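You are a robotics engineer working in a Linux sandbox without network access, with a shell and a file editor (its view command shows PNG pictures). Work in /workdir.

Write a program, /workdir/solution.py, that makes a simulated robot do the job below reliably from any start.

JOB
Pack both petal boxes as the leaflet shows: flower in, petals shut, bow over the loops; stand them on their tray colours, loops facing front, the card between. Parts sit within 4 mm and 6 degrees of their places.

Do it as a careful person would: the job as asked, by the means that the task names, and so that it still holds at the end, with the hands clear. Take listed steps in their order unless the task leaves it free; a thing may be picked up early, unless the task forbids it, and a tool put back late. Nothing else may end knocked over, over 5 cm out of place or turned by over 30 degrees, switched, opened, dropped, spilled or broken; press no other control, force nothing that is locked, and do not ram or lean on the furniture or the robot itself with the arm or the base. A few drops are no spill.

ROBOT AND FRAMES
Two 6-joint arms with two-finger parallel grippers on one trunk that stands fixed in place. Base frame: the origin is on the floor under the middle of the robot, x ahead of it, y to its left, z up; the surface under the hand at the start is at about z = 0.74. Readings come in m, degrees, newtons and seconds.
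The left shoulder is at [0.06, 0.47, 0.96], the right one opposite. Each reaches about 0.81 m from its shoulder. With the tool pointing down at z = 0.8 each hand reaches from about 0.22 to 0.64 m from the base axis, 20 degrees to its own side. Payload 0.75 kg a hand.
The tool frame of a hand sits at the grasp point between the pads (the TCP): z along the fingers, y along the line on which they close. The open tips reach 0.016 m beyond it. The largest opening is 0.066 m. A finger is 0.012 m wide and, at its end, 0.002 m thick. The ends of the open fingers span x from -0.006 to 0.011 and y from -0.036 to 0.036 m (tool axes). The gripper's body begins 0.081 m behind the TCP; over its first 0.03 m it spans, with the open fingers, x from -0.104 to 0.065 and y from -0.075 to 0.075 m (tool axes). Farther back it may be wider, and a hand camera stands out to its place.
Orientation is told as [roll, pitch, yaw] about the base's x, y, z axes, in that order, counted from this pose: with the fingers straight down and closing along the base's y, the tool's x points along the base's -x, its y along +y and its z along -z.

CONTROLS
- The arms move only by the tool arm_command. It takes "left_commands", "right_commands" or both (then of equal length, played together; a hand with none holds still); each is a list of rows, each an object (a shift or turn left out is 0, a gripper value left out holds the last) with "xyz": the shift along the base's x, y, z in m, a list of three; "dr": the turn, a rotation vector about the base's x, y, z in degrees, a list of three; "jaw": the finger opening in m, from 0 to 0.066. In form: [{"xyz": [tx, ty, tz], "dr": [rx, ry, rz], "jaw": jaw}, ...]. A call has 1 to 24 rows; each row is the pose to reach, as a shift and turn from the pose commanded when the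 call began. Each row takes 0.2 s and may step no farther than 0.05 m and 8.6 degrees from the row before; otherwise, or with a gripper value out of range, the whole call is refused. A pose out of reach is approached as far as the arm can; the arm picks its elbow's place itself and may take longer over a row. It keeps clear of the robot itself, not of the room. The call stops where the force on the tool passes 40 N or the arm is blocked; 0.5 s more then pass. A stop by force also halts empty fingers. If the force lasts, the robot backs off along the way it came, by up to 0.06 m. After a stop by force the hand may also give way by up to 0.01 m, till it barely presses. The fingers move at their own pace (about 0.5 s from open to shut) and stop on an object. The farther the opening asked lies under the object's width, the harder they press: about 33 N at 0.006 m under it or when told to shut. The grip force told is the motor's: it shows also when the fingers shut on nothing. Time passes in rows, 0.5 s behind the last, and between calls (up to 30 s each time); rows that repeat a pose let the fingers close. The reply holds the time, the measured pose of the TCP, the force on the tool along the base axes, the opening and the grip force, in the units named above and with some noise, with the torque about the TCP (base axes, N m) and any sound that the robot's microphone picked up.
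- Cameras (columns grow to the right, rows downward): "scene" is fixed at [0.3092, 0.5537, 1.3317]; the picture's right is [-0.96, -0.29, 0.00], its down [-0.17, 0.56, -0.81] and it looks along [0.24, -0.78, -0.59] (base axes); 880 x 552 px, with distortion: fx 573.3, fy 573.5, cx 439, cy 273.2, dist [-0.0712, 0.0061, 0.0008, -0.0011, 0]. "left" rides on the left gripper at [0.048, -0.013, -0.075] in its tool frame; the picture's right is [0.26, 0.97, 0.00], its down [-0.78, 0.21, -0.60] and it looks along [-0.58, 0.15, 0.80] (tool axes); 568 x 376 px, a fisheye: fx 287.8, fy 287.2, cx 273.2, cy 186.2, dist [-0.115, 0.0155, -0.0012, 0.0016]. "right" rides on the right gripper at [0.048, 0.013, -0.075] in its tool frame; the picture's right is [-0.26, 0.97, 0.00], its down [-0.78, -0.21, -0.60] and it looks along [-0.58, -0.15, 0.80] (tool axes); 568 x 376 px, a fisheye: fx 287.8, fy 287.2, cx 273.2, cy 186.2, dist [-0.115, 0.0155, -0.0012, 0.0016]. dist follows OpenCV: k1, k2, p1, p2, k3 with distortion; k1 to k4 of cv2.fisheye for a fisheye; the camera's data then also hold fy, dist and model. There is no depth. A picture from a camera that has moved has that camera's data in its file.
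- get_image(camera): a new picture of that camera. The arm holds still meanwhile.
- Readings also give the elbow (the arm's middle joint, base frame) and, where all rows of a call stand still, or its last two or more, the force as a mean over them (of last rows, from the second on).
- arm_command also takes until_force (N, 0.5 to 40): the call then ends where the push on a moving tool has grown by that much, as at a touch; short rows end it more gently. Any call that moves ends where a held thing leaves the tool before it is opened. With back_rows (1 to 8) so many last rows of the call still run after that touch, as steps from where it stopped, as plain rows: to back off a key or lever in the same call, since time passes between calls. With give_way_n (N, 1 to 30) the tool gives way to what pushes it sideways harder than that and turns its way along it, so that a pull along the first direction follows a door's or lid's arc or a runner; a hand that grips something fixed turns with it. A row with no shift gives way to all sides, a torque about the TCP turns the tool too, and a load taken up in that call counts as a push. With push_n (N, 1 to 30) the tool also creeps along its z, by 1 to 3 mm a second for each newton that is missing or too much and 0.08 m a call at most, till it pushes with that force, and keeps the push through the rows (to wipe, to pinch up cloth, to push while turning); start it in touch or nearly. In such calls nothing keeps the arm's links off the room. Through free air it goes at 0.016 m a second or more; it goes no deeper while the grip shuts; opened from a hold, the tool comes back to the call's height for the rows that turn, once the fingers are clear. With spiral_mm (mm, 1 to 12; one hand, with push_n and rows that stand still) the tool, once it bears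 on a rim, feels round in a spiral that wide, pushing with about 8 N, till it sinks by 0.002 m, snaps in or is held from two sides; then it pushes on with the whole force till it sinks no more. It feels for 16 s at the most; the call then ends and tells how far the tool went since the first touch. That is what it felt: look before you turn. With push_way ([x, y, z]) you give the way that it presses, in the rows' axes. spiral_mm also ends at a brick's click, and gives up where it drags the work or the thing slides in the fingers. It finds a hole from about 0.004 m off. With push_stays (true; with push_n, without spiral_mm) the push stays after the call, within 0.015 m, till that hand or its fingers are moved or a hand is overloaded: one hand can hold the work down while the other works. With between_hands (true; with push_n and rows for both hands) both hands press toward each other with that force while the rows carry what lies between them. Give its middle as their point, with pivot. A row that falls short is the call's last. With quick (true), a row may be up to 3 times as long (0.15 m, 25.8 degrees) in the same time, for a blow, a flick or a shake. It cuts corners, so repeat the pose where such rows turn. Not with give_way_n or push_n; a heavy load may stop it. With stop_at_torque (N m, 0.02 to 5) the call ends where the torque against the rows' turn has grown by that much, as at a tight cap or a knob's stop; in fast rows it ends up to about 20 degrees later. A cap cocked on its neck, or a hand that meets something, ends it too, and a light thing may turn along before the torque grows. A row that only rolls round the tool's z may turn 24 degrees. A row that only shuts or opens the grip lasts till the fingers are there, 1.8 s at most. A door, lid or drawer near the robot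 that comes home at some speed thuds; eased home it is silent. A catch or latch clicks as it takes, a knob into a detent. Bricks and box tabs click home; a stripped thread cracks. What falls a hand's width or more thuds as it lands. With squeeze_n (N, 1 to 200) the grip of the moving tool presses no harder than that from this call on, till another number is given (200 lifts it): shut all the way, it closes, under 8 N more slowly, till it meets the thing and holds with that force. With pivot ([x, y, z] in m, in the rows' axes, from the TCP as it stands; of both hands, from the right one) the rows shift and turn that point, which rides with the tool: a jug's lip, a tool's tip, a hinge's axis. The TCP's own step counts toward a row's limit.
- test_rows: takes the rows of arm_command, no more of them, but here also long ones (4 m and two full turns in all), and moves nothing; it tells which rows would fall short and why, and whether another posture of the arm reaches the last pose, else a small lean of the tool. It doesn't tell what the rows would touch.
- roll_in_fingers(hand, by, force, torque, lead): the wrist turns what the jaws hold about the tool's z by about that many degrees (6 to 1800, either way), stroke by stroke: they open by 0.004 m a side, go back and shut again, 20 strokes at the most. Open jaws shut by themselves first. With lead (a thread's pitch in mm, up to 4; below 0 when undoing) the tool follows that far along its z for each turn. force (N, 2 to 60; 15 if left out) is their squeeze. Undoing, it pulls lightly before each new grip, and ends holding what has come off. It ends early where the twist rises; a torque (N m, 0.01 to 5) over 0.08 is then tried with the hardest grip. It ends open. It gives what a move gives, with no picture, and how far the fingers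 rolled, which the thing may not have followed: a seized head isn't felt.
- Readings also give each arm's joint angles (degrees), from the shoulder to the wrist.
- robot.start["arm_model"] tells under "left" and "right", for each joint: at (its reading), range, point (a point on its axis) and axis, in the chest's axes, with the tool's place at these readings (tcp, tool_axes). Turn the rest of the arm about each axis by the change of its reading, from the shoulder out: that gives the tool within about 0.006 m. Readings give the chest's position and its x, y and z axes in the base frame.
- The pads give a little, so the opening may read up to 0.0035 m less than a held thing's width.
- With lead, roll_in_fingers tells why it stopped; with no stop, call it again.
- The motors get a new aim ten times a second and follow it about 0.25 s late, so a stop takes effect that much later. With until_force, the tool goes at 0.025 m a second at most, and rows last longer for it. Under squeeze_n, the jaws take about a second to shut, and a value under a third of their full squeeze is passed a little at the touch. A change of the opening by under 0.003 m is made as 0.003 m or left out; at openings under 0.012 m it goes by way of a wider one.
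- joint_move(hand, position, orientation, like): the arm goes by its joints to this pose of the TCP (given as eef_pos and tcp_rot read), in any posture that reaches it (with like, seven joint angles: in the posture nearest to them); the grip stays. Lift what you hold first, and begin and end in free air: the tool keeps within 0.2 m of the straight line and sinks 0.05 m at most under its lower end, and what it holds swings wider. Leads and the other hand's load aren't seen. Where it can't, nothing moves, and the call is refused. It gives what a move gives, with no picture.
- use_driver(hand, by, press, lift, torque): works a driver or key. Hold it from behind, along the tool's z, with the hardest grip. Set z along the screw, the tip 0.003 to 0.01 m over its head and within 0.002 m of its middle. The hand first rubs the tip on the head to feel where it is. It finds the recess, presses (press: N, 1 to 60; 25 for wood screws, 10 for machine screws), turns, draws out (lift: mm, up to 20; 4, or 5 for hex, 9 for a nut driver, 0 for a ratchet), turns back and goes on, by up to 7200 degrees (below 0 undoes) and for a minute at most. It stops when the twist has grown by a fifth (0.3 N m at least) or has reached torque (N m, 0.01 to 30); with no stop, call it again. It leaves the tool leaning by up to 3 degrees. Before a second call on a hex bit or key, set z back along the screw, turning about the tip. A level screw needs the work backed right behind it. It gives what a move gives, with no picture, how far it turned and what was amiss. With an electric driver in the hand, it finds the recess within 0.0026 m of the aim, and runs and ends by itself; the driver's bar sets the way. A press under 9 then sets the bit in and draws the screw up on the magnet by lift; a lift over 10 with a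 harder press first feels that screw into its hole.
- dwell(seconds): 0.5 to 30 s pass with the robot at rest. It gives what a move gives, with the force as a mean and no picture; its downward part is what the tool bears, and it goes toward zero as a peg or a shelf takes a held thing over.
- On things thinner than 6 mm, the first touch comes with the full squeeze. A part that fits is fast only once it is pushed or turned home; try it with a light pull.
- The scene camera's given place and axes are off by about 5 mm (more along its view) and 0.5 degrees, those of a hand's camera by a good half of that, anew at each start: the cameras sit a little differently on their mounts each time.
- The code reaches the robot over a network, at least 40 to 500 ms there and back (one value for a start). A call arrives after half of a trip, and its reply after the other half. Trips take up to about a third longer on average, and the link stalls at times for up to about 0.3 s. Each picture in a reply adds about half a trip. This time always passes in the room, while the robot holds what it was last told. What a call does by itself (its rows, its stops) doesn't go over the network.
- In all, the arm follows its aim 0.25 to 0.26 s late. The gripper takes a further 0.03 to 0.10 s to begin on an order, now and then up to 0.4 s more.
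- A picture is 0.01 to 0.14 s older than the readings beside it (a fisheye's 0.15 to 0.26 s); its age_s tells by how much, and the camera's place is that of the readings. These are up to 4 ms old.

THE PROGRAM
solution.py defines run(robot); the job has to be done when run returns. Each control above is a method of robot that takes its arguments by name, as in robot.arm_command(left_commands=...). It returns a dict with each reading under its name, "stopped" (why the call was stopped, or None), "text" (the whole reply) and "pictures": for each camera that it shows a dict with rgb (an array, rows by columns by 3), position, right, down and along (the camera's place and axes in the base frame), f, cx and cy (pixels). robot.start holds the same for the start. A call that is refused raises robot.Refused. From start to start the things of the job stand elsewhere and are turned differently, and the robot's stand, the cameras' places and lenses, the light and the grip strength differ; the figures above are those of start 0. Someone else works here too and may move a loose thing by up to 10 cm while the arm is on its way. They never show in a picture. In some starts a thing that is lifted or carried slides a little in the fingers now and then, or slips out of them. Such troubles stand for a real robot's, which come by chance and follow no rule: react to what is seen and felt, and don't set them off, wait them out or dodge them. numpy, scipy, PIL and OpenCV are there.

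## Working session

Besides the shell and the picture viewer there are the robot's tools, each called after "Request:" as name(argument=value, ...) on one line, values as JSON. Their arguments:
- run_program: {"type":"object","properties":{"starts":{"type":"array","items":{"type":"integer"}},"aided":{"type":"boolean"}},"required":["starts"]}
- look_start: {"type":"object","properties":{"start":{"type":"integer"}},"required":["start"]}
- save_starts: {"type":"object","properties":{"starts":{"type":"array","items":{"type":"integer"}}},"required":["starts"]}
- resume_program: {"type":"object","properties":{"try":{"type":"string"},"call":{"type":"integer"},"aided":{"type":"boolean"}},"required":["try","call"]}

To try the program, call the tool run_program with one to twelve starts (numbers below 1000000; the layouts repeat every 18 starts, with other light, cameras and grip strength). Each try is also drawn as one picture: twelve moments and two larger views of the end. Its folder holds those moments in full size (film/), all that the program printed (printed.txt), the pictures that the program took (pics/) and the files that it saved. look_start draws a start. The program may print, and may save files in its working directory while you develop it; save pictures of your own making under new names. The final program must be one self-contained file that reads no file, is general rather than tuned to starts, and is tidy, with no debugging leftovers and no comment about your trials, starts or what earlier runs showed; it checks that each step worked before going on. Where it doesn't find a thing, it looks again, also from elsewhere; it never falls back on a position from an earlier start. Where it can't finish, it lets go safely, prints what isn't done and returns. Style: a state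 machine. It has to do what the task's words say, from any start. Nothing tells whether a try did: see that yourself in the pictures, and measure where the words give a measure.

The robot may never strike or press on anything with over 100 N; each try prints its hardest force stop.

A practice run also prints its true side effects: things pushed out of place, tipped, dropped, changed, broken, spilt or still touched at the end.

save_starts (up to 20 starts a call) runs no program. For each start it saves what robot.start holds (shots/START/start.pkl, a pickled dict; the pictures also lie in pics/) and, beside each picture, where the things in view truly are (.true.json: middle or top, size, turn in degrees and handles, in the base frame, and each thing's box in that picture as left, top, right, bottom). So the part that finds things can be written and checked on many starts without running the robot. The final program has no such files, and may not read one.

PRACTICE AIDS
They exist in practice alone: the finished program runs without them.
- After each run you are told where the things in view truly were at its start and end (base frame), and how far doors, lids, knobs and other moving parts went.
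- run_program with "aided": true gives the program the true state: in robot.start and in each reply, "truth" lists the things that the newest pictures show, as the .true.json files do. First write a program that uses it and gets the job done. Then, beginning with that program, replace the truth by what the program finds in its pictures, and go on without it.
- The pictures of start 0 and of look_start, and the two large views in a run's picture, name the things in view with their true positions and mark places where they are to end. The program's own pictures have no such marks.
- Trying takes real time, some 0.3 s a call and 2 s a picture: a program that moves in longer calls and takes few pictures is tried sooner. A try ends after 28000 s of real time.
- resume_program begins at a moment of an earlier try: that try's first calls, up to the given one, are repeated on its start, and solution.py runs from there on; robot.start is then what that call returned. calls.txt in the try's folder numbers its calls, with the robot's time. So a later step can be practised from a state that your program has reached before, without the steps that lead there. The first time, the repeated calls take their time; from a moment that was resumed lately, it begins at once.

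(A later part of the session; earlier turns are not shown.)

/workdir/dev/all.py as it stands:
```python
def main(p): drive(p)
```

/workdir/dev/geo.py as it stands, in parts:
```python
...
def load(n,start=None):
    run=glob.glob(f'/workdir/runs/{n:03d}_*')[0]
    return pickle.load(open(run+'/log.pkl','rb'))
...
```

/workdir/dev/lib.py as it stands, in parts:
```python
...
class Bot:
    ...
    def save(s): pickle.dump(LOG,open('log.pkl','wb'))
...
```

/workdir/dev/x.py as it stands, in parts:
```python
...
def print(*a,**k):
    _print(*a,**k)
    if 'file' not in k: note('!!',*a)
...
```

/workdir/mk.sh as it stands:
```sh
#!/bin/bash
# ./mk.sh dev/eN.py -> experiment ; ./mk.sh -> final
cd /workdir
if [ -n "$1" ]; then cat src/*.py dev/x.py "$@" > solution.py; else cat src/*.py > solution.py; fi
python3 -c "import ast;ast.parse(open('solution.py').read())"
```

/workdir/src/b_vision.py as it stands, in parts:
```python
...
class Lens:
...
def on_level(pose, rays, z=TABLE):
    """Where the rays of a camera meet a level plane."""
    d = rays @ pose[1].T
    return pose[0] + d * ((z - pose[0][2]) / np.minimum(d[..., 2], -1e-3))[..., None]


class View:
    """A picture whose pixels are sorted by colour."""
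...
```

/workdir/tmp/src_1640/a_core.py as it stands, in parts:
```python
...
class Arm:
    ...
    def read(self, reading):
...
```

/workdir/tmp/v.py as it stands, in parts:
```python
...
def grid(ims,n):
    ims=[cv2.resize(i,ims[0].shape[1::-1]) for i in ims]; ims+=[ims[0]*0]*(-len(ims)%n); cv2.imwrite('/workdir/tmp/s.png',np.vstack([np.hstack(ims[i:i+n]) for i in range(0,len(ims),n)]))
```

Request:
save_starts(starts=[219,220,221,222,223,224,225,226,227,228,229,230,231,232,233,234,235,236,237,238])

```text
shots/219: start.pkl, pics/000_scene.true.json, pics/000_right.true.json, pics/000_left.true.json
shots/220: start.pkl, pics/000_scene.true.json, pics/000_right.true.json, pics/000_left.true.json
shots/221: start.pkl, pics/000_scene.true.json, pics/000_right.true.json, pics/000_left.true.json
shots/222: start.pkl, pics/000_scene.true.json, pics/000_right.true.json, pics/000_left.true.json
shots/223: start.pkl, pics/000_scene.true.json, pics/000_right.true.json, pics/000_left.true.json
shots/224: start.pkl, pics/000_scene.true.json, pics/000_right.true.json, pics/000_left.true.json
shots/225: start.pkl, pics/000_scene.true.json, pics/000_right.true.json, pics/000_left.true.json
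shots/226: start.pkl, pics/000_scene.true.json, pics/000_right.true.json, pics/000_left.true.json
shots/227: start.pkl, pics/000_scene.true.json, pics/000_right.true.json, pics/000_left.true.json
shots/228: start.pkl, pics/000_scene.true.json, pics/000_right.true.json, pics/000_left.true.json
shots/229: start.pkl, pics/000_scene.true.json, pics/000_right.true.json, pics/000_left.true.json
shots/230: start.pkl, pics/000_scene.true.json, pics/000_right.true.json, pics/000_left.true.json
shots/231: start.pkl, pics/000_scene.true.json, pics/000_right.true.json, pics/000_left.true.json
shots/232: start.pkl, pics/000_scene.true.json, pics/000_right.true.json, pics/000_left.true.json
shots/233: start.pkl, pics/000_scene.true.json, pics/000_right.true.json, pics/000_left.true.json
shots/234: start.pkl, pics/000_scene.true.json, pics/000_right.true.json, pics/000_left.true.json
shots/235: start.pkl, pics/000_scene.true.json, pics/000_right.true.json, pics/000_left.true.json
shots/236: start.pkl, pics/000_scene.true.json, pics/000_right.true.json, pics/000_left.true.json
shots/237: start.pkl, pics/000_scene.true.json, pics/000_right.true.json, pics/000_left.true.json
shots/238: start.pkl, pics/000_scene.true.json, pics/000_right.true.json, pics/000_left.true.json
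```

Request:
save_starts(starts=[239,240,241,242,243,244,245,246,247,248,249,250,251,252,253,254,255,256,257,258])

```text
shots/239: start.pkl, pics/000_scene.true.json, pics/000_right.true.json, pics/000_left.true.json
shots/240: start.pkl, pics/000_scene.true.json, pics/000_right.true.json, pics/000_left.true.json
shots/241: start.pkl, pics/000_scene.true.json, pics/000_right.true.json, pics/000_left.true.json
shots/242: start.pkl, pics/000_scene.true.json, pics/000_right.true.json, pics/000_left.true.json
shots/243: start.pkl, pics/000_scene.true.json, pics/000_right.true.json, pics/000_left.true.json
shots/244: start.pkl, pics/000_scene.true.json, pics/000_right.true.json, pics/000_left.true.json
shots/245: start.pkl, pics/000_scene.true.json, pics/000_right.true.json, pics/000_left.true.json
shots/246: start.pkl, pics/000_scene.true.json, pics/000_right.true.json, pics/000_left.true.json
shots/247: start.pkl, pics/000_scene.true.json, pics/000_right.true.json, pics/000_left.true.json
shots/248: start.pkl, pics/000_scene.true.json, pics/000_right.true.json, pics/000_left.true.json
shots/249: start.pkl, pics/000_scene.true.json, pics/000_right.true.json, pics/000_left.true.json
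shots/250: start.pkl, pics/000_scene.true.json, pics/000_right.true.json, pics/000_left.true.json
shots/251: start.pkl, pics/000_scene.true.json, pics/000_right.true.json, pics/000_left.true.json
shots/252: start.pkl, pics/000_scene.true.json, pics/000_right.true.json, pics/000_left.true.json
shots/253: start.pkl, pics/000_scene.true.json, pics/000_right.true.json, pics/000_left.true.json
shots/254: start.pkl, pics/000_scene.true.json, pics/000_right.true.json, pics/000_left.true.json
shots/255: start.pkl, pics/000_scene.true.json, pics/000_right.true.json, pics/000_left.true.json
shots/256: start.pkl, pics/000_scene.true.json, pics/000_right.true.json, pics/000_left.true.json
shots/257: start.pkl, pics/000_scene.true.json, pics/000_right.true.json, pics/000_left.true.json
shots/258: start.pkl, pics/000_scene.true.json, pics/000_right.true.json, pics/000_left.true.json
```

Request:
save_starts(starts=[259,260,261,262,263,264,265,266,267,268,269,270,271,272,273,274,275,276,277,278])

```text
shots/259: start.pkl, pics/000_scene.true.json, pics/000_right.true.json, pics/000_left.true.json
shots/260: start.pkl, pics/000_scene.true.json, pics/000_right.true.json, pics/000_left.true.json
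shots/261: start.pkl, pics/000_scene.true.json, pics/000_right.true.json, pics/000_left.true.json
shots/262: start.pkl, pics/000_scene.true.json, pics/000_right.true.json, pics/000_left.true.json
shots/263: start.pkl, pics/000_scene.true.json, pics/000_right.true.json, pics/000_left.true.json
shots/264: start.pkl, pics/000_scene.true.json, pics/000_right.true.json, pics/000_left.true.json
shots/265: start.pkl, pics/000_scene.true.json, pics/000_right.true.json, pics/000_left.true.json
shots/266: start.pkl, pics/000_scene.true.json, pics/000_right.true.json, pics/000_left.true.json
shots/267: start.pkl, pics/000_scene.true.json, pics/000_right.true.json, pics/000_left.true.json
shots/268: start.pkl, pics/000_scene.true.json, pics/000_right.true.json, pics/000_left.true.json
shots/269: start.pkl, pics/000_scene.true.json, pics/000_right.true.json, pics/000_left.true.json
shots/270: start.pkl, pics/000_scene.true.json, pics/000_right.true.json, pics/000_left.true.json
shots/271: start.pkl, pics/000_scene.true.json, pics/000_right.true.json, pics/000_left.true.json
shots/272: start.pkl, pics/000_scene.true.json, pics/000_right.true.json, pics/000_left.true.json
shots/273: start.pkl, pics/000_scene.true.json, pics/000_right.true.json, pics/000_left.true.json
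shots/274: start.pkl, pics/000_scene.true.json, pics/000_right.true.json, pics/000_left.true.json
shots/275: start.pkl, pics/000_scene.true.json, pics/000_right.true.json, pics/000_left.true.json
shots/276: start.pkl, pics/000_scene.true.json, pics/000_right.true.json, pics/000_left.true.json
shots/277: start.pkl, pics/000_scene.true.json, pics/000_right.true.json, pics/000_left.true.json
shots/278: start.pkl, pics/000_scene.true.json, pics/000_right.true.json, pics/000_left.true.json
```

Request:
save_starts(starts=[279,280,281,282,283,284,285,286,287,288,289,290,291,292,293,294,295,296,297,298])

```text
shots/279: start.pkl, pics/000_scene.true.json, pics/000_right.true.json, pics/000_left.true.json
shots/280: start.pkl, pics/000_scene.true.json, pics/000_right.true.json, pics/000_left.true.json
shots/281: start.pkl, pics/000_scene.true.json, pics/000_right.true.json, pics/000_left.true.json
shots/282: start.pkl, pics/000_scene.true.json, pics/000_right.true.json, pics/000_left.true.json
shots/283: start.pkl, pics/000_scene.true.json, pics/000_right.true.json, pics/000_left.true.json
shots/284: start.pkl, pics/000_scene.true.json, pics/000_right.true.json, pics/000_left.true.json
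shots/285: start.pkl, pics/000_scene.true.json, pics/000_right.true.json, pics/000_left.true.json
shots/286: start.pkl, pics/000_scene.true.json, pics/000_right.true.json, pics/000_left.true.json
shots/287: start.pkl, pics/000_scene.true.json, pics/000_right.true.json, pics/000_left.true.json
shots/288: start.pkl, pics/000_scene.true.json, pics/000_right.true.json, pics/000_left.true.json
shots/289: start.pkl, pics/000_scene.true.json, pics/000_right.true.json, pics/000_left.true.json
shots/290: start.pkl, pics/000_scene.true.json, pics/000_right.true.json, pics/000_left.true.json
shots/291: start.pkl, pics/000_scene.true.json, pics/000_right.true.json, pics/000_left.true.json
shots/292: start.pkl, pics/000_scene.true.json, pics/000_right.true.json, pics/000_left.true.json
shots/293: start.pkl, pics/000_scene.true.json, pics/000_right.true.json, pics/000_left.true.json
shots/294: start.pkl, pics/000_scene.true.json, pics/000_right.true.json, pics/000_left.true.json
shots/295: start.pkl, pics/000_scene.true.json, pics/000_right.true.json, pics/000_left.true.json
shots/296: start.pkl, pics/000_scene.true.json, pics/000_right.true.json, pics/000_left.true.json
shots/297: start.pkl, pics/000_scene.true.json, pics/000_right.true.json, pics/000_left.true.json
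shots/298: start.pkl, pics/000_scene.true.json, pics/000_right.true.json, pics/000_left.true.json
```

```bash
cd /workdir && cat > tmp/g4.py <<'EOF'
exec(open('/workdir/tmp/pre.py').read())
import os
rows=[]
src=[(int(s),lambda s=s:pickle.load(open('/workdir/shots/%s/start.pkl'%s,'rb'))) for s in os.listdir('/workdir/shots') if int(s)>=219]
src+=[(s,lambda s=s:pickle.load(open('/workdir/runs/081_start%d/log.pkl'%s,'rb'))[0][1]) for s in (198,212,215,216,217)]
for s,f in sorted(src,key=lambda t:t[0]):
    st=f(); r=[s]
    for cam in ('scene','left','right'):
        pic=st['pictures'][cam]; L=Lens(pic); v=View(cam,pic,L)
        X=on_level(v.told,L.grid[::4,::4]); few=v.rgb[::4,::4]; m=(X[...,0]>0.22)&(X[...,0]<0.68)&(np.abs(X[...,1])<0.6)&(few[...,0]>few[...,2]*1.2)&(few[...,1]>50)
        r+=[np.percentile(few[m][:,1],75),*np.exp(v.wood[:2])]
    rows.append(r)
R=np.array(rows); np.save('/workdir/tmp/g4.npy',R)
for j,cam in enumerate(('scene','left','right')):
    for k,nm in enumerate(('G','R/G','B/G')):
        c=R[:,1+3*j+k]; o=np.argsort(c); f='%d:%.0f' if k==0 else '%d:%.2f'
        print(cam,nm,'med %.2f'%np.median(c),'low',[f%(R[i,0],c[i]) for i in o[:4]],'high',[f%(R[i,0],c[i]) for i in o[::-1][:7 if k==0 else 4]])
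EOF
python3 tmp/g4.py
```

```text
scene G med 128.84 low ['236:92', '241:109', '249:110', '270:111'] high ['239:171', '266:170', '229:158', '273:158', '289:157', '255:154', '294:153']
scene R/G med 1.23 low ['275:1.14', '229:1.15', '248:1.15', '237:1.17'] high ['215:1.34', '240:1.32', '224:1.30', '251:1.30']
scene B/G med 0.70 low ['224:0.64', '264:0.65', '240:0.65', '251:0.65'] high ['216:0.75', '253:0.74', '237:0.73', '248:0.73']
left G med 160.36 low ['219:125', '287:128', '260:129', '261:133'] high ['216:224', '212:210', '264:203', '249:202', '285:202', '263:198', '266:196']
left R/G med 1.21 low ['289:1.10', '250:1.12', '283:1.14', '220:1.15'] high ['248:1.32', '292:1.29', '264:1.27', '230:1.26']
left B/G med 0.71 low ['248:0.65', '277:0.66', '247:0.67', '224:0.67'] high ['250:0.76', '284:0.75', '220:0.74', '216:0.74']
right G med 147.10 low ['235:102', '219:104', '234:110', '231:113'] high ['198:199', '298:189', '230:180', '287:180', '254:176', '215:173', '297:170']
right R/G med 1.22 low ['287:1.13', '239:1.13', '212:1.15', '273:1.16'] high ['270:1.31', '257:1.31', '215:1.31', '283:1.31']
right B/G med 0.69 low ['283:0.64', '277:0.64', '270:0.65', '224:0.66'] high ['225:0.78', '276:0.75', '239:0.74', '287:0.73']
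```

```bash
cd /workdir && ./mk.sh dev/all.py
```

```text
(no output)
```

Request:
run_program(starts=[212,215,216,264,249,239,266,298,219,235,289,248], aided=true)

```text
start 212: the program ran to its end; ended at 633 s after 407 calls; force stops 0; side effects: none; picture: runs/086_start212/film.png
truly, at the start (base frame, m): wooden favour tray middle [0.481, -0.052, 0.749], turned -82.0 degrees; green favour box middle [0.44, 0.149, 0.74], turned 31.0 degrees; yellow wax rose middle [0.611, 0.179, 0.755], turned 26.0 degrees; ribbon bow middle [0.244, 0.182, 0.746], turned -108.0 degrees; pink favour box middle [0.288, -0.013, 0.74], turned -28.0 degrees; purple wax peony middle [0.301, -0.204, 0.75], turned 71.0 degrees; ribbon bow middle [0.357, -0.4, 0.746], turned -147.0 degrees; greeting card middle [0.521, -0.344, 0.773], turned -87.0 degrees; card holder middle [0.521, -0.344, 0.75], turned -87.0 degrees; pink box front loop petal middle [0.237, 0.013, 0.757], turned to 72.1 degrees (shut 0.0, open 70.0); pink box left petal middle [0.311, 0.032, 0.752], turned to 72.2 degrees (shut 0.0, open 70.0); pink box back loop petal middle [0.338, -0.039, 0.757], turned to 72.1 degrees (shut 0.0, open 70.0); green box front loop petal middle [0.392, 0.12, 0.757], turned to 72.1 degrees (shut 0.0, open 70.0); pink box right petal middle [0.264, -0.057, 0.752], turned to 72.2 degrees (shut 0.0, open 70.0); favour box leaflet middle [0.705, -0.129, 0.873], turned -88.0 degrees; green box left petal middle [0.414, 0.192, 0.752], turned to 72.2 degrees (shut 0.0, open 70.0)
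truly, at the end (base frame, m): wooden favour tray middle [0.333, -0.006, 0.749], turned -90.0 degrees; green favour box middle [0.333, 0.084, 0.746], turned -176.0 degrees; yellow wax rose middle [0.333, 0.083, 0.762], turned -30.0 degrees; ribbon bow middle [0.332, 0.084, 0.81], turned -176.0 degrees; pink favour box middle [0.332, -0.096, 0.746], turned 176.0 degrees; purple wax peony middle [0.332, -0.096, 0.757], turned 125.0 degrees; ribbon bow middle [0.331, -0.096, 0.81], turned -4.0 degrees; greeting card middle [0.333, -0.006, 0.771], turned -89.0 degrees; green wax tablet middle [0.359, 0.575, 0.785], turned -90.0 degrees; pink wax tablet middle [0.439, 0.575, 0.785], turned -90.0 degrees; tablet holder middle [0.399, 0.615, 0.75], turned -90.0 degrees; blue wax tablet middle [0.439, 0.655, 0.785], turned -90.0 degrees; card holder middle [0.52, -0.344, 0.75], turned -87.0 degrees; pink box left petal middle [0.33, -0.122, 0.772], turned to 4.4 degrees (shut 0.0, open 70.0); green box right petal middle [0.331, 0.111, 0.772], turned to 5.4 degrees (shut 0.0, open 70.0); pink box back loop petal middle [0.311, -0.094, 0.779], turned to -0.0 degrees (shut 0.0, open 70.0)
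truly, parts that move: pink box front loop petal turns from 0 (shut) to 70 (open) degrees: 72.1 at the start, -0 to 72.1 on the way, -0 at the end; pink box left petal turns from 0 (shut) to 70 (open) degrees: 72.2 at the start, -0 to 73.1 on the way, 4.4 at the end; pink box back loop petal turns from 0 (shut) to 70 (open) degrees: 72.1 at the start, -0 to 72.1 on the way, -0 at the end; green box front loop petal turns from 0 (shut) to 70 (open) degrees: 72.1 at the start, -0 to 72.1 on the way, -0 at the end; pink box right petal turns from 0 (shut) to 70 (open) degrees: 72.2 at the start, -0 to 84 on the way, 5.4 at the end; green box left petal turns from 0 (shut) to 70 (open) degrees: 72.2 at the start, -0 to 84 on the way, 4.6 at the end; green box right petal turns from 0 (shut) to 70 (open) degrees: 72.2 at the start, -0 to 73.3 on the way, 5.4 at the end; green box back loop petal turns from 0 (shut) to 70 (open) degrees: 72.1 at the start, -0 to 72.1 on the way, -0 at the end

start 215: the program ran to its end; ended at 640 s after 414 calls; force stops 0; side effects: none; picture: runs/086_start215/film.png
truly, at the start (base frame, m): wooden favour tray middle [0.494, -0.04, 0.749], turned -93.0 degrees; green favour box middle [0.397, 0.31, 0.74], turned -55.0 degrees; yellow wax rose middle [0.435, 0.189, 0.755], turned 39.0 degrees; ribbon bow middle [0.388, 0.012, 0.746], turned -163.0 degrees; pink favour box middle [0.36, -0.087, 0.74], turned 119.0 degrees; purple wax peony middle [0.344, -0.256, 0.75], turned -165.0 degrees; ribbon bow middle [0.363, -0.183, 0.746], turned -111.0 degrees; greeting card middle [0.49, -0.323, 0.773], turned -98.0 degrees; pink box front loop petal middle [0.387, -0.137, 0.757], turned to 72.1 degrees (shut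 0.0, open 70.0); card holder middle [0.49, -0.323, 0.75], turned -98.0 degrees; pink box left petal middle [0.316, -0.111, 0.752], turned to 72.2 degrees (shut 0.0, open 70.0); pink box right petal middle [0.404, -0.063, 0.752], turned to 72.2 degrees (shut 0.0, open 70.0); pink box back loop petal middle [0.333, -0.037, 0.757], turned to 72.1 degrees (shut 0.0, open 70.0); green box right petal middle [0.356, 0.281, 0.752], turned to 72.2 degrees (shut 0.0, open 70.0); favour box leaflet middle [0.68, -0.067, 0.873], turned -86.0 degrees; green box back loop petal middle [0.43, 0.264, 0.757], turned to 72.1 degrees (shut 0.0, open 70.0)
truly, at the end (base frame, m): wooden favour tray middle [0.336, 0.001, 0.749], turned -90.0 degrees; green favour box middle [0.336, 0.091, 0.746], turned -176.0 degrees; ribbon bow middle [0.335, 0.091, 0.81], turned 4.0 degrees; pink favour box middle [0.335, -0.089, 0.746], turned 176.0 degrees; ribbon bow middle [0.337, -0.089, 0.81], turned -4.0 degrees; greeting card middle [0.336, 0.001, 0.771], turned -89.0 degrees; green wax tablet middle [0.359, 0.575, 0.785], turned -90.0 degrees; brass finial middle [0.239, 0.58, 0.755], turned -90.0 degrees; pink wax tablet middle [0.439, 0.575, 0.785], turned -90.0 degrees; yellow wax tablet middle [0.359, 0.655, 0.785], turned -90.0 degrees; tablet holder middle [0.399, 0.615, 0.75], turned -90.0 degrees; blue wax tablet middle [0.439, 0.655, 0.785], turned -90.0 degrees; card holder middle [0.487, -0.323, 0.75], turned -98.0 degrees; pink box left petal middle [0.333, -0.116, 0.772], turned to 5.1 degrees (shut 0.0, open 70.0); green box right petal middle [0.334, 0.117, 0.772], turned to 4.8 degrees (shut 0.0, open 70.0); pink box back loop petal middle [0.314, -0.088, 0.779], turned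 to -0.0 degrees (shut 0.0, open 70.0)
truly, parts that move: pink box front loop petal turns from 0 (shut) to 70 (open) degrees: 72.1 at the start, -0 to 72.1 on the way, -0 at the end; pink box left petal turns from 0 (shut) to 70 (open) degrees: 72.2 at the start, -0 to 84 on the way, 5.1 at the end; pink box right petal turns from 0 (shut) to 70 (open) degrees: 72.2 at the start, -0 to 84 on the way, 4.7 at the end; pink box back loop petal turns from 0 (shut) to 70 (open) degrees: 72.1 at the start, -0 to 72.1 on the way, -0 at the end; green box right petal turns from 0 (shut) to 70 (open) degrees: 72.2 at the start, -0 to 72.7 on the way, 4.8 at the end; green box back loop petal turns from 0 (shut) to 70 (open) degrees: 72.1 at the start, -0 to 72.1 on the way, -0 at the end; green box front loop petal turns from 0 (shut) to 70 (open) degrees: 72.1 at the start, -0 to 72.1 on the way, -0 at the end; green box left petal turns from 0 (shut) to 70 (open) degrees: 72.2 at the start, -0 to 84 on the way, 4.9 at the end

start 216: the program ran to its end; ended at 704 s after 461 calls; force stops 0; side effects: none; picture: runs/086_start216/film.png
truly, at the start (base frame, m): wooden favour tray middle [0.557, -0.152, 0.749], turned -61.0 degrees; green favour box middle [0.342, 0.002, 0.74], turned -27.0 degrees; yellow wax rose middle [0.522, 0.126, 0.755], turned 118.0 degrees; ribbon bow middle [0.312, 0.101, 0.746], turned 142.0 degrees; pink favour box middle [0.367, -0.254, 0.74], turned -5.0 degrees; purple wax peony middle [0.341, -0.43, 0.75], turned 173.0 degrees; ribbon bow middle [0.454, -0.452, 0.746], turned 91.0 degrees; greeting card middle [0.631, -0.399, 0.773], turned -58.0 degrees; green box front loop petal middle [0.292, 0.028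, 0.757], turned to 72.0 degrees (shut 0.0, open 70.0); green box right petal middle [0.319, -0.043, 0.752], turned to 72.0 degrees (shut 0.0, open 70.0); green box back loop petal middle [0.393, -0.024, 0.757], turned to 72.0 degrees (shut 0.0, open 70.0); green box left petal middle [0.365, 0.047, 0.752], turned to 72.0 degrees (shut 0.0, open 70.0); pink box back loop petal middle [0.424, -0.259, 0.757], turned to 72.0 degrees (shut 0.0, open 70.0); pink box right petal middle [0.363, -0.304, 0.752], turned to 72.0 degrees (shut 0.0, open 70.0); pink box front loop petal middle [0.311, -0.249, 0.757], turned to 72.0 degrees (shut 0.0, open 70.0); pink box left petal middle [0.372, -0.204, 0.752], turned to 72.0 degrees (shut 0.0, open 70.0)
truly, at the end (base frame, m): wooden favour tray middle [0.336, -0.001, 0.749], turned -88.0 degrees; green favour box middle [0.333, 0.089, 0.746], turned -174.0 degrees; yellow wax rose middle [0.334, 0.089, 0.762], turned 5.0 degrees; ribbon bow middle [0.334, 0.089, 0.81], turned 6.0 degrees; pink favour box middle [0.339, -0.091, 0.746], turned 178.0 degrees; purple wax peony middle [0.339, -0.088, 0.757], turned -131.0 degrees; ribbon bow middle [0.338, -0.091, 0.81], turned 178.0 degrees; greeting card middle [0.336, 0.0, 0.771], turned -87.0 degrees; brass finial middle [0.289, 0.48, 0.755], turned -90.0 degrees; green wax tablet middle [0.409, 0.475, 0.785], turned -90.0 degrees; yellow wax tablet middle [0.409, 0.555, 0.785], turned -90.0 degrees; pink wax tablet middle [0.489, 0.475, 0.785], turned -90.0 degrees; tablet holder middle [0.449, 0.515, 0.75], turned -90.0 degrees; blue wax tablet middle [0.489, 0.555, 0.785], turned -90.0 degrees; pink box left petal middle [0.339, -0.117, 0.772], turned to 4.8 degrees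 (shut 0.0, open 70.0); green box right petal middle [0.33, 0.116, 0.772], turned to 5.6 degrees (shut 0.0, open 70.0)
truly, parts that move: green box front loop petal turns from 0 (shut) to 70 (open) degrees: 72 at the start, -0 to 72 on the way, -0 at the end; green box right petal turns from 0 (shut) to 70 (open) degrees: 72 at the start, -0 to 73.9 on the way, 5.6 at the end; green box back loop petal turns from 0 (shut) to 70 (open) degrees: 72 at the start, -0 to 72 on the way, -0 at the end; green box left petal turns from 0 (shut) to 70 (open) degrees: 72 at the start, -0 to 84 on the way, 4.2 at the end; pink box back loop petal turns from 0 (shut) to 70 (open) degrees: 72 at the start, -0 to 72.6 on the way, -0 at the end; pink box right petal turns from 0 (shut) to 70 (open) degrees: 72 at the start, -0 to 84 on the way, 5 at the end; pink box front loop petal turns from 0 (shut) to 70 (open) degrees: 72 at the start, -0 to 72.3 on the way, -0 at the end; pink box left petal turns from 0 (shut) to 70 (open) degrees: 72 at the start, -0 to 82.7 on the way, 4.8 at the end

start 264: the program ran to its end; ended at 847 s after 490 calls; force stops 0; side effects: none; picture: runs/086_start264/film.png
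truly, at the start (base frame, m): wooden favour tray middle [0.491, -0.019, 0.749], turned -90.0 degrees; green favour box middle [0.314, 0.003, 0.74], turned -26.0 degrees; yellow wax rose middle [0.324, 0.128, 0.755], turned 6.0 degrees; ribbon bow middle [0.378, 0.411, 0.746], turned 145.0 degrees; pink favour box middle [0.369, -0.118, 0.74], turned -12.0 degrees; purple wax peony middle [0.613, -0.215, 0.75], turned 84.0 degrees; ribbon bow middle [0.326, -0.338, 0.746], turned -126.0 degrees; greeting card middle [0.461, -0.27, 0.773], turned -85.0 degrees; pink box right petal middle [0.359, -0.168, 0.752], turned to 72.2 degrees (shut 0.0, open 70.0); card holder middle [0.461, -0.27, 0.75], turned -85.0 degrees; pink box back loop petal middle [0.425, -0.13, 0.757], turned to 72.1 degrees (shut 0.0, open 70.0); pink box front loop petal middle [0.314, -0.107, 0.757], turned to 72.1 degrees (shut 0.0, open 70.0); pink box left petal middle [0.379, -0.069, 0.752], turned to 72.2 degrees (shut 0.0, open 70.0); green box front loop petal middle [0.263, 0.028, 0.757], turned to 72.1 degrees (shut 0.0, open 70.0); green box right petal middle [0.292, -0.042, 0.752], turned to 72.2 degrees (shut 0.0, open 70.0); green box left petal middle [0.337, 0.048, 0.752], turned to 72.2 degrees (shut 0.0, open 70.0)
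truly, at the end (base frame, m): wooden favour tray middle [0.336, -0.003, 0.749], turned -91.0 degrees; green favour box middle [0.337, 0.087, 0.746], turned -177.0 degrees; ribbon bow middle [0.335, 0.087, 0.81], turned 3.0 degrees; pink favour box middle [0.335, -0.093, 0.746], turned 175.0 degrees; ribbon bow middle [0.336, -0.093, 0.81], turned -5.0 degrees; greeting card middle [0.336, -0.003, 0.771], turned -89.0 degrees; green wax tablet middle [0.359, 0.575, 0.785], turned -90.0 degrees; pink wax tablet middle [0.439, 0.575, 0.785], turned -90.0 degrees; tablet holder middle [0.399, 0.615, 0.75], turned -90.0 degrees; blue wax tablet middle [0.439, 0.655, 0.785], turned -90.0 degrees; card holder middle [0.461, -0.27, 0.75], turned -86.0 degrees; pink box left petal middle [0.333, -0.12, 0.772], turned to 5.1 degrees (shut 0.0, open 70.0); green box right petal middle [0.335, 0.113, 0.772], turned to 4.5 degrees (shut 0.0, open 70.0); pink box back loop petal middle [0.313, -0.092, 0.779], turned to -0.0 degrees (shut 0.0, open 70.0); green box back loop petal middle [0.315, 0.085, 0.779], turned to -0.0 degrees (shut 0.0, open 70.0); pink box front loop petal middle [0.356, -0.095, 0.779], turned to -0.0 degrees (shut 0.0, open 70.0)
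truly, parts that move: pink box right petal turns from 0 (shut) to 70 (open) degrees: 72.2 at the start, -0 to 84 on the way, 4.6 at the end; pink box back loop petal turns from 0 (shut) to 70 (open) degrees: 72.1 at the start, -0 to 72.1 on the way, -0 at the end; pink box front loop petal turns from 0 (shut) to 70 (open) degrees: 72.1 at the start, -0 to 72.1 on the way, -0 at the end; pink box left petal turns from 0 (shut) to 70 (open) degrees: 72.2 at the start, -0 to 72.9 on the way, 5.1 at the end; green box front loop petal turns from 0 (shut) to 70 (open) degrees: 72.1 at the start, -0 to 72.1 on the way, -0 at the end; green box right petal turns from 0 (shut) to 70 (open) degrees: 72.2 at the start, -0 to 73.4 on the way, 4.5 at the end; green box left petal turns from 0 (shut) to 70 (open) degrees: 72.2 at the start, -0 to 84 on the way, 5.3 at the end; green box back loop petal turns from 0 (shut) to 70 (open) degrees: 72.1 at the start, -0 to 72.1 on the way, -0 at the end
SINK: the pink box does not sink into its pocket

start 249: the program ran to its end; ended at 788 s after 439 calls; force stops 0; side effects: none; picture: runs/086_start249/film.png
truly, at the start (base frame, m): wooden favour tray middle [0.594, -0.03, 0.749], turned -90.0 degrees; green favour box middle [0.326, -0.006, 0.74], turned -100.0 degrees; yellow wax rose middle [0.476, -0.049, 0.755], turned 175.0 degrees; ribbon bow middle [0.463, 0.188, 0.746], turned -11.0 degrees; pink favour box middle [0.463, -0.158, 0.74], turned -157.0 degrees; purple wax peony middle [0.443, -0.294, 0.75], turned -14.0 degrees; ribbon bow middle [0.352, -0.14, 0.746], turned -84.0 degrees; greeting card middle [0.584, -0.303, 0.773], turned -111.0 degrees; green box front loop petal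 middle [0.335, 0.05, 0.757], turned to 72.1 degrees (shut 0.0, open 70.0); pink box left petal middle [0.482, -0.205, 0.752], turned to 72.2 degrees (shut 0.0, open 70.0); pink box back loop petal middle [0.411, -0.18, 0.757], turned to 72.1 degrees (shut 0.0, open 70.0); green box right petal middle [0.276, 0.002, 0.752], turned to 72.2 degrees (shut 0.0, open 70.0); green box left petal middle [0.376, -0.015, 0.752], turned to 72.2 degrees (shut 0.0, open 70.0); card holder middle [0.584, -0.303, 0.75], turned -111.0 degrees; green box back loop petal middle [0.316, -0.062, 0.757], turned to 72.1 degrees (shut 0.0, open 70.0); pink box front loop petal middle [0.515, -0.136, 0.757], turned to 72.1 degrees (shut 0.0, open 70.0)
truly, at the end (base frame, m): wooden favour tray middle [0.339, -0.001, 0.749], turned -90.0 degrees; green favour box middle [0.338, 0.089, 0.746], turned 4.0 degrees; yellow wax rose middle [0.337, 0.088, 0.762], turned 123.0 degrees; ribbon bow middle [0.34, 0.089, 0.81], turned -176.0 degrees; pink favour box middle [0.339, -0.091, 0.746], turned -4.0 degrees; purple wax peony middle [0.339, -0.09, 0.757], turned 41.0 degrees; ribbon bow middle [0.338, -0.09, 0.81], turned -4.0 degrees; greeting card middle [0.339, 0.0, 0.771], turned -89.0 degrees; brass finial middle [0.339, 0.58, 0.755], turned -90.0 degrees; green wax tablet middle [0.459, 0.575, 0.785], turned -90.0 degrees; yellow wax tablet middle [0.459, 0.655, 0.785], turned -90.0 degrees; pink wax tablet middle [0.539, 0.575, 0.785], turned -90.0 degrees; tablet holder middle [0.499, 0.615, 0.75], turned -90.0 degrees; blue wax tablet middle [0.539, 0.655, 0.785], turned -90.0 degrees; green box left petal middle [0.337, 0.116, 0.772], turned to 4.8 degrees (shut 0.0, open 70.0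); pink box right petal middle [0.337, -0.117, 0.772], turned to 5.5 degrees (shut 0.0, open 70.0)
truly, parts that move: green box front loop petal turns from 0 (shut) to 70 (open) degrees: 72.1 at the start, -0 to 72.3 on the way, -0 at the end; pink box left petal turns from 0 (shut) to 70 (open) degrees: 72.2 at the start, -0 to 84 on the way, 4.4 at the end; pink box back loop petal turns from 0 (shut) to 70 (open) degrees: 72.1 at the start, -0 to 74.1 on the way, -0 at the end; green box right petal turns from 0 (shut) to 70 (open) degrees: 72.2 at the start, -0 to 84 on the way, 4.8 at the end; green box left petal turns from 0 (shut) to 70 (open) degrees: 72.2 at the start, -0 to 84 on the way, 4.8 at the end; green box back loop petal turns from 0 (shut) to 70 (open) degrees: 72.1 at the start, -0 to 72.1 on the way, -0 at the end; pink box front loop petal turns from 0 (shut) to 70 (open) degrees: 72.1 at the start, -0 to 72.1 on the way, -0 at the end; pink box right petal turns from 0 (shut) to 70 (open) degrees: 72.2 at the start, -0 to 73.9 on the way, 5.5 at the end

start 239: the program ran to its end; ended at 765 s after 413 calls; force stops 0; side effects: none; picture: runs/086_start239/film.png
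truly, at the start (base frame, m): wooden favour tray middle [0.487, -0.017, 0.749], turned -86.0 degrees; green favour box middle [0.302, 0.021, 0.74], turned -6.0 degrees; yellow wax rose middle [0.399, 0.183, 0.755], turned -36.0 degrees; ribbon bow middle [0.537, 0.184, 0.746], turned 5.0 degrees; pink favour box middle [0.362, -0.145, 0.74], turned -160.0 degrees; purple wax peony middle [0.271, -0.295, 0.75], turned 83.0 degrees; ribbon bow middle [0.37, -0.247, 0.746], turned 8.0 degrees; greeting card middle [0.479, -0.275, 0.773], turned -95.0 degrees; pink box left petal middle [0.38, -0.193, 0.752], turned to 72.2 degrees (shut 0.0, open 70.0); pink box back loop petal middle [0.309, -0.165, 0.757], turned to 72.1 degrees (shut 0.0, open 70.0); pink box front loop petal middle [0.416, -0.126, 0.757], turned to 72.1 degrees (shut 0.0, open 70.0); pink box right petal middle [0.345, -0.098, 0.752], turned to 72.2 degrees (shut 0.0, open 70.0); green box front loop petal middle [0.246, 0.027, 0.757], turned to 72.1 degrees (shut 0.0, open 70.0); green box left petal middle [0.307, 0.072, 0.752], turned to 72.2 degrees (shut 0.0, open 70.0); card holder middle [0.479, -0.275, 0.75], turned -95.0 degrees; green box back loop petal middle [0.359, 0.016, 0.757], turned to 72.1 degrees (shut 0.0, open 70.0)
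truly, at the end (base frame, m): wooden favour tray middle [0.329, 0.001, 0.749], turned -90.0 degrees; green favour box middle [0.329, 0.091, 0.746], turned -176.0 degrees; yellow wax rose middle [0.33, 0.09, 0.762], turned -150.0 degrees; ribbon bow middle [0.328, 0.091, 0.81], turned -176.0 degrees; pink favour box middle [0.329, -0.088, 0.746], turned -4.0 degrees; purple wax peony middle [0.329, -0.089, 0.757], turned -162.0 degrees; ribbon bow middle [0.328, -0.088, 0.81], turned 176.0 degrees; greeting card middle [0.329, 0.002, 0.771], turned -89.0 degrees; green wax tablet middle [0.359, 0.575, 0.785], turned -90.0 degrees; brass finial middle [0.239, 0.58, 0.755], turned -90.0 degrees; pink wax tablet middle [0.439, 0.575, 0.785], turned -90.0 degrees; yellow wax tablet middle [0.359, 0.655, 0.785], turned -90.0 degrees; tablet holder middle [0.399, 0.615, 0.75], turned -90.0 degrees; blue wax tablet middle [0.439, 0.655, 0.785], turned -90.0 degrees; card holder middle [0.478, -0.276, 0.75], turned -95.0 degrees; green box right petal middle [0.327, 0.118, 0.772], turned to 4.9 degrees (shut 0.0, open 70.0)
truly, parts that move: pink box left petal turns from 0 (shut) to 70 (open) degrees: 72.2 at the start, -0 to 84 on the way, 4.2 at the end; pink box back loop petal turns from 0 (shut) to 70 (open) degrees: 72.1 at the start, -0 to 72.1 on the way, -0 at the end; pink box front loop petal turns from 0 (shut) to 70 (open) degrees: 72.1 at the start, -0 to 72.1 on the way, -0 at the end; pink box right petal turns from 0 (shut) to 70 (open) degrees: 72.2 at the start, -0 to 84 on the way, 5.7 at the end; green box front loop petal turns from 0 (shut) to 70 (open) degrees: 72.1 at the start, -0 to 72.1 on the way, -0 at the end; green box left petal turns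 from 0 (shut) to 70 (open) degrees: 72.2 at the start, -0 to 84 on the way, 4.9 at the end; green box back loop petal turns from 0 (shut) to 70 (open) degrees: 72.1 at the start, -0 to 72.1 on the way, -0 at the end; green box right petal turns from 0 (shut) to 70 (open) degrees: 72.2 at the start, -0 to 73.3 on the way, 4.9 at the end

start 266: the program ran to its end; ended at 744 s after 449 calls; force stops 0; side effects: none; picture: runs/086_start266/film.png
truly, at the start (base frame, m): wooden favour tray middle [0.481, -0.052, 0.749], turned -82.0 degrees; green favour box middle [0.44, 0.149, 0.74], turned 31.0 degrees; yellow wax rose middle [0.611, 0.179, 0.755], turned 26.0 degrees; ribbon bow middle [0.244, 0.182, 0.746], turned -108.0 degrees; pink favour box middle [0.288, -0.013, 0.74], turned -28.0 degrees; purple wax peony middle [0.301, -0.204, 0.75], turned 71.0 degrees; ribbon bow middle [0.357, -0.4, 0.746], turned -147.0 degrees; greeting card middle [0.521, -0.344, 0.773], turned -87.0 degrees; green box front loop petal middle [0.392, 0.12, 0.757], turned to 72.1 degrees (shut 0.0, open 70.0); pink box left petal middle [0.311, 0.032, 0.752], turned to 72.2 degrees (shut 0.0, open 70.0); pink box back loop petal middle [0.338, -0.039, 0.757], turned to 72.1 degrees (shut 0.0, open 70.0); pink box front loop petal middle [0.237, 0.013, 0.757], turned to 72.1 degrees (shut 0.0, open 70.0); green box right petal middle [0.467, 0.106, 0.752], turned to 72.2 degrees (shut 0.0, open 70.0); green box left petal middle [0.414, 0.192, 0.752], turned to 72.2 degrees (shut 0.0, open 70.0); pink box right petal middle [0.264, -0.057, 0.752], turned to 72.2 degrees (shut 0.0, open 70.0); green box back loop petal middle [0.489, 0.179, 0.757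], turned to 72.1 degrees (shut 0.0, open 70.0)
truly, at the end (base frame, m): wooden favour tray middle [0.334, -0.004, 0.749], turned -90.0 degrees; green favour box middle [0.334, 0.086, 0.746], turned -176.0 degrees; yellow wax rose middle [0.334, 0.085, 0.762], turned -59.0 degrees; ribbon bow middle [0.333, 0.085, 0.81], turned -177.0 degrees; pink favour box middle [0.333, -0.094, 0.746], turned 176.0 degrees; purple wax peony middle [0.334, -0.094, 0.757], turned 126.0 degrees; ribbon bow middle [0.334, -0.094, 0.81], turned -4.0 degrees; greeting card middle [0.334, -0.004, 0.771], turned -89.0 degrees; green wax tablet middle [0.359, 0.575, 0.785], turned -90.0 degrees; pink wax tablet middle [0.439, 0.575, 0.785], turned -90.0 degrees; tablet holder middle [0.399, 0.615, 0.75], turned -90.0 degrees; blue wax tablet middle [0.439, 0.655, 0.785], turned -90.0 degrees; card holder middle [0.519, -0.344, 0.75], turned -87.0 degrees; pink box left petal middle [0.331, -0.121, 0.772], turned to 4.8 degrees (shut 0.0, open 70.0); green box right petal middle [0.333, 0.112, 0.772], turned to 5.4 degrees (shut 0.0, open 70.0); pink box back loop petal middle [0.312, -0.093, 0.779], turned to -0.0 degrees (shut 0.0, open 70.0)
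truly, parts that move: green box front loop petal turns from 0 (shut) to 70 (open) degrees: 72.1 at the start, -0 to 72.1 on the way, -0 at the end; pink box left petal turns from 0 (shut) to 70 (open) degrees: 72.2 at the start, -0 to 74.1 on the way, 4.8 at the end; pink box back loop petal turns from 0 (shut) to 70 (open) degrees: 72.1 at the start, -0 to 72.1 on the way, -0 at the end; pink box front loop petal turns from 0 (shut) to 70 (open) degrees: 72.1 at the start, -0 to 72.1 on the way, -0 at the end; green box right petal turns from 0 (shut) to 70 (open) degrees: 72.2 at the start, -0 to 73.2 on the way, 5.4 at the end; green box left petal turns from 0 (shut) to 70 (open) degrees: 72.2 at the start, -0 to 84 on the way, 4.6 at the end; pink box right petal turns from 0 (shut) to 70 (open) degrees: 72.2 at the start, -0 to 84 on the way, 4.9 at the end; green box back loop petal turns from 0 (shut) to 70 (open) degrees: 72.1 at the start, -0 to 72.1 on the way, -0 at the end

start 298: the program ran to its end; ended at 781 s after 414 calls; force stops 0; side effects: none; picture: runs/086_start298/film.png
truly, at the start (base frame, m): wooden favour tray middle [0.572, -0.06, 0.749], turned -103.0 degrees; green favour box middle [0.41, 0.061, 0.74], turned -173.0 degrees; yellow wax rose middle [0.477, 0.335, 0.755], turned -32.0 degrees; ribbon bow middle [0.602, 0.183, 0.746], turned -80.0 degrees; pink favour box middle [0.413, -0.065, 0.74], turned -145.0 degrees; purple wax peony middle [0.31, -0.331, 0.75], turned 143.0 degrees; ribbon bow middle [0.44, -0.406, 0.746], turned 143.0 degrees; greeting card middle [0.652, -0.321, 0.773], turned -62.0 degrees; pink box back loop petal middle [0.366, -0.098, 0.757], turned to 72.1 degrees (shut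 0.0, open 70.0); pink box left petal middle [0.442, -0.107, 0.752], turned to 72.2 degrees (shut 0.0, open 70.0); pink box right petal middle [0.384, -0.024, 0.752], turned to 72.2 degrees (shut 0.0, open 70.0); pink box front loop petal middle [0.46, -0.033, 0.757], turned to 72.1 degrees (shut 0.0, open 70.0); green box left petal middle [0.416, 0.011, 0.752], turned to 72.2 degrees (shut 0.0, open 70.0); green box back loop petal middle [0.354, 0.054, 0.757], turned to 72.1 degrees (shut 0.0, open 70.0); green box right petal middle [0.404, 0.111, 0.752], turned to 72.2 degrees (shut 0.0, open 70.0); green box front loop petal middle [0.466, 0.068, 0.757], turned to 72.1 degrees (shut 0.0, open 70.0)
truly, at the end (base frame, m): wooden favour tray middle [0.335, -0.002, 0.749], turned -90.0 degrees; green favour box middle [0.334, 0.088, 0.746], turned 4.0 degrees; ribbon bow middle [0.333, 0.087, 0.81], turned -176.0 degrees; pink favour box middle [0.335, -0.092, 0.746], turned -4.0 degrees; ribbon bow middle [0.334, -0.092, 0.81], turned -4.0 degrees; greeting card middle [0.335, -0.003, 0.771], turned -89.0 degrees; green wax tablet middle [0.409, 0.575, 0.785], turned -90.0 degrees; yellow wax tablet middle [0.409, 0.655, 0.785], turned -90.0 degrees; tablet holder middle [0.449, 0.615, 0.75], turned -90.0 degrees; blue wax tablet middle [0.489, 0.655, 0.785], turned -90.0 degrees; pink box right petal middle [0.333, -0.119, 0.772], turned to 4.7 degrees (shut 0.0, open 70.0); green box left petal middle [0.333, 0.114, 0.772], turned to 4.9 degrees (shut 0.0, open 70.0); pink box front loop petal middle [0.313, -0.091, 0.779], turned to -0.0 degrees (shut 0.0, open 70.0); pink box back loop petal middle [0.356, -0.094, 0.779], turned to -0.0 degrees (shut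 0.0, open 70.0); green box front loop petal middle [0.313, 0.086, 0.779], turned to -0.0 degrees (shut 0.0, open 70.0); green box back loop petal middle [0.356, 0.089, 0.779], turned to -0.0 degrees (shut 0.0, open 70.0)
truly, parts that move: pink box back loop petal turns from 0 (shut) to 70 (open) degrees: 72.1 at the start, -0 to 72.1 on the way, -0 at the end; pink box left petal turns from 0 (shut) to 70 (open) degrees: 72.2 at the start, -0 to 84 on the way, 5.2 at the end; pink box right petal turns from 0 (shut) to 70 (open) degrees: 72.2 at the start, -0 to 73.1 on the way, 4.7 at the end; pink box front loop petal turns from 0 (shut) to 70 (open) degrees: 72.1 at the start, -0 to 72.1 on the way, -0 at the end; green box left petal turns from 0 (shut) to 70 (open) degrees: 72.2 at the start, -0 to 73.1 on the way, 4.9 at the end; green box back loop petal turns from 0 (shut) to 70 (open) degrees: 72.1 at the start, -0 to 72.1 on the way, -0 at the end; green box right petal turns from 0 (shut) to 70 (open) degrees: 72.2 at the start, -0 to 84 on the way, 4.8 at the end; green box front loop petal turns from 0 (shut) to 70 (open) degrees: 72.1 at the start, -0 to 72.1 on the way, -0 at the end

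start 219: the program ran to its end; ended at 722 s after 402 calls; force stops 0; side effects: none; picture: runs/086_start219/film.png
truly, at the start (base frame, m): wooden favour tray middle [0.494, -0.023, 0.749], turned -95.0 degrees; green favour box middle [0.306, 0.024, 0.74], turned -69.0 degrees; yellow wax rose middle [0.447, 0.285, 0.755], turned -87.0 degrees; ribbon bow middle [0.355, 0.15, 0.746], turned -103.0 degrees; pink favour box middle [0.377, -0.151, 0.74], turned -25.0 degrees; purple wax peony middle [0.427, -0.308, 0.75], turned -86.0 degrees; ribbon bow middle [0.291, -0.333, 0.746], turned 29.0 degrees; greeting card middle [0.512, -0.321, 0.773], turned -96.0 degrees; green box front loop petal middle [0.285, 0.077, 0.757], turned to 72.1 degrees (shut 0.0, open 70.0); green box left petal middle [0.353, 0.042, 0.752], turned to 72.2 degrees (shut 0.0, open 70.0); green box right petal middle [0.259, 0.006, 0.752], turned to 72.2 degrees (shut 0.0, open 70.0); green box back loop petal middle [0.326, -0.029, 0.757], turned to 72.1 degrees (shut 0.0, open 70.0); pink box front loop petal middle [0.325, -0.127, 0.757], turned to 72.1 degrees (shut 0.0, open 70.0); pink box right petal middle [0.355, -0.197, 0.752], turned to 72.2 degrees (shut 0.0, open 70.0); pink box back loop petal middle [0.428, -0.175, 0.757], turned to 72.1 degrees (shut 0.0, open 70.0); pink box left petal middle [0.398, -0.106, 0.752], turned to 72.2 degrees (shut 0.0, open 70.0)
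truly, at the end (base frame, m): wooden favour tray middle [0.335, -0.005, 0.749], turned -90.0 degrees; green favour box middle [0.335, 0.085, 0.746], turned -176.0 degrees; yellow wax rose middle [0.336, 0.086, 0.762], turned -142.0 degrees; ribbon bow middle [0.336, 0.085, 0.81], turned -176.0 degrees; pink favour box middle [0.336, -0.095, 0.746], turned 176.0 degrees; purple wax peony middle [0.335, -0.096, 0.757], turned -30.0 degrees; ribbon bow middle [0.335, -0.094, 0.81], turned 176.0 degrees; greeting card middle [0.335, -0.005, 0.771], turned -89.0 degrees; green wax tablet middle [0.359, 0.575, 0.785], turned -90.0 degrees; pink wax tablet middle [0.439, 0.575, 0.785], turned -90.0 degrees; tablet holder middle [0.399, 0.615, 0.75], turned -90.0 degrees; blue wax tablet middle [0.439, 0.655, 0.785], turned -90.0 degrees; card holder middle [0.508, -0.321, 0.75], turned -97.0 degrees; pink box left petal middle [0.334, -0.121, 0.772], turned to 4.7 degrees (shut 0.0, open 70.0); green box right petal middle [0.333, 0.112, 0.772], turned to 6.0 degrees (shut 0.0, open 70.0); pink box back loop petal middle [0.314, -0.093, 0.779], turned to -0.0 degrees (shut 0.0, open 70.0)
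truly, parts that move: green box front loop petal turns from 0 (shut) to 70 (open) degrees: 72.1 at the start, -0 to 72.1 on the way, -0 at the end; green box left petal turns from 0 (shut) to 70 (open) degrees: 72.2 at the start, -0 to 84 on the way, 5.1 at the end; green box right petal turns from 0 (shut) to 70 (open) degrees: 72.2 at the start, -0 to 72.8 on the way, 6 at the end; green box back loop petal turns from 0 (shut) to 70 (open) degrees: 72.1 at the start, -0 to 72.1 on the way, -0 at the end; pink box front loop petal turns from 0 (shut) to 70 (open) degrees: 72.1 at the start, -0 to 72.1 on the way, -0 at the end; pink box right petal turns from 0 (shut) to 70 (open) degrees: 72.2 at the start, -0 to 84 on the way, 5 at the end; pink box back loop petal turns from 0 (shut) to 70 (open) degrees: 72.1 at the start, -0 to 72.1 on the way, -0 at the end; pink box left petal turns from 0 (shut) to 70 (open) degrees: 72.2 at the start, -0 to 72.8 on the way, 4.7 at the end

start 235: the program ran to its end; ended at 652 s after 436 calls; force stops 0; side effects: none; picture: runs/086_start235/film.png
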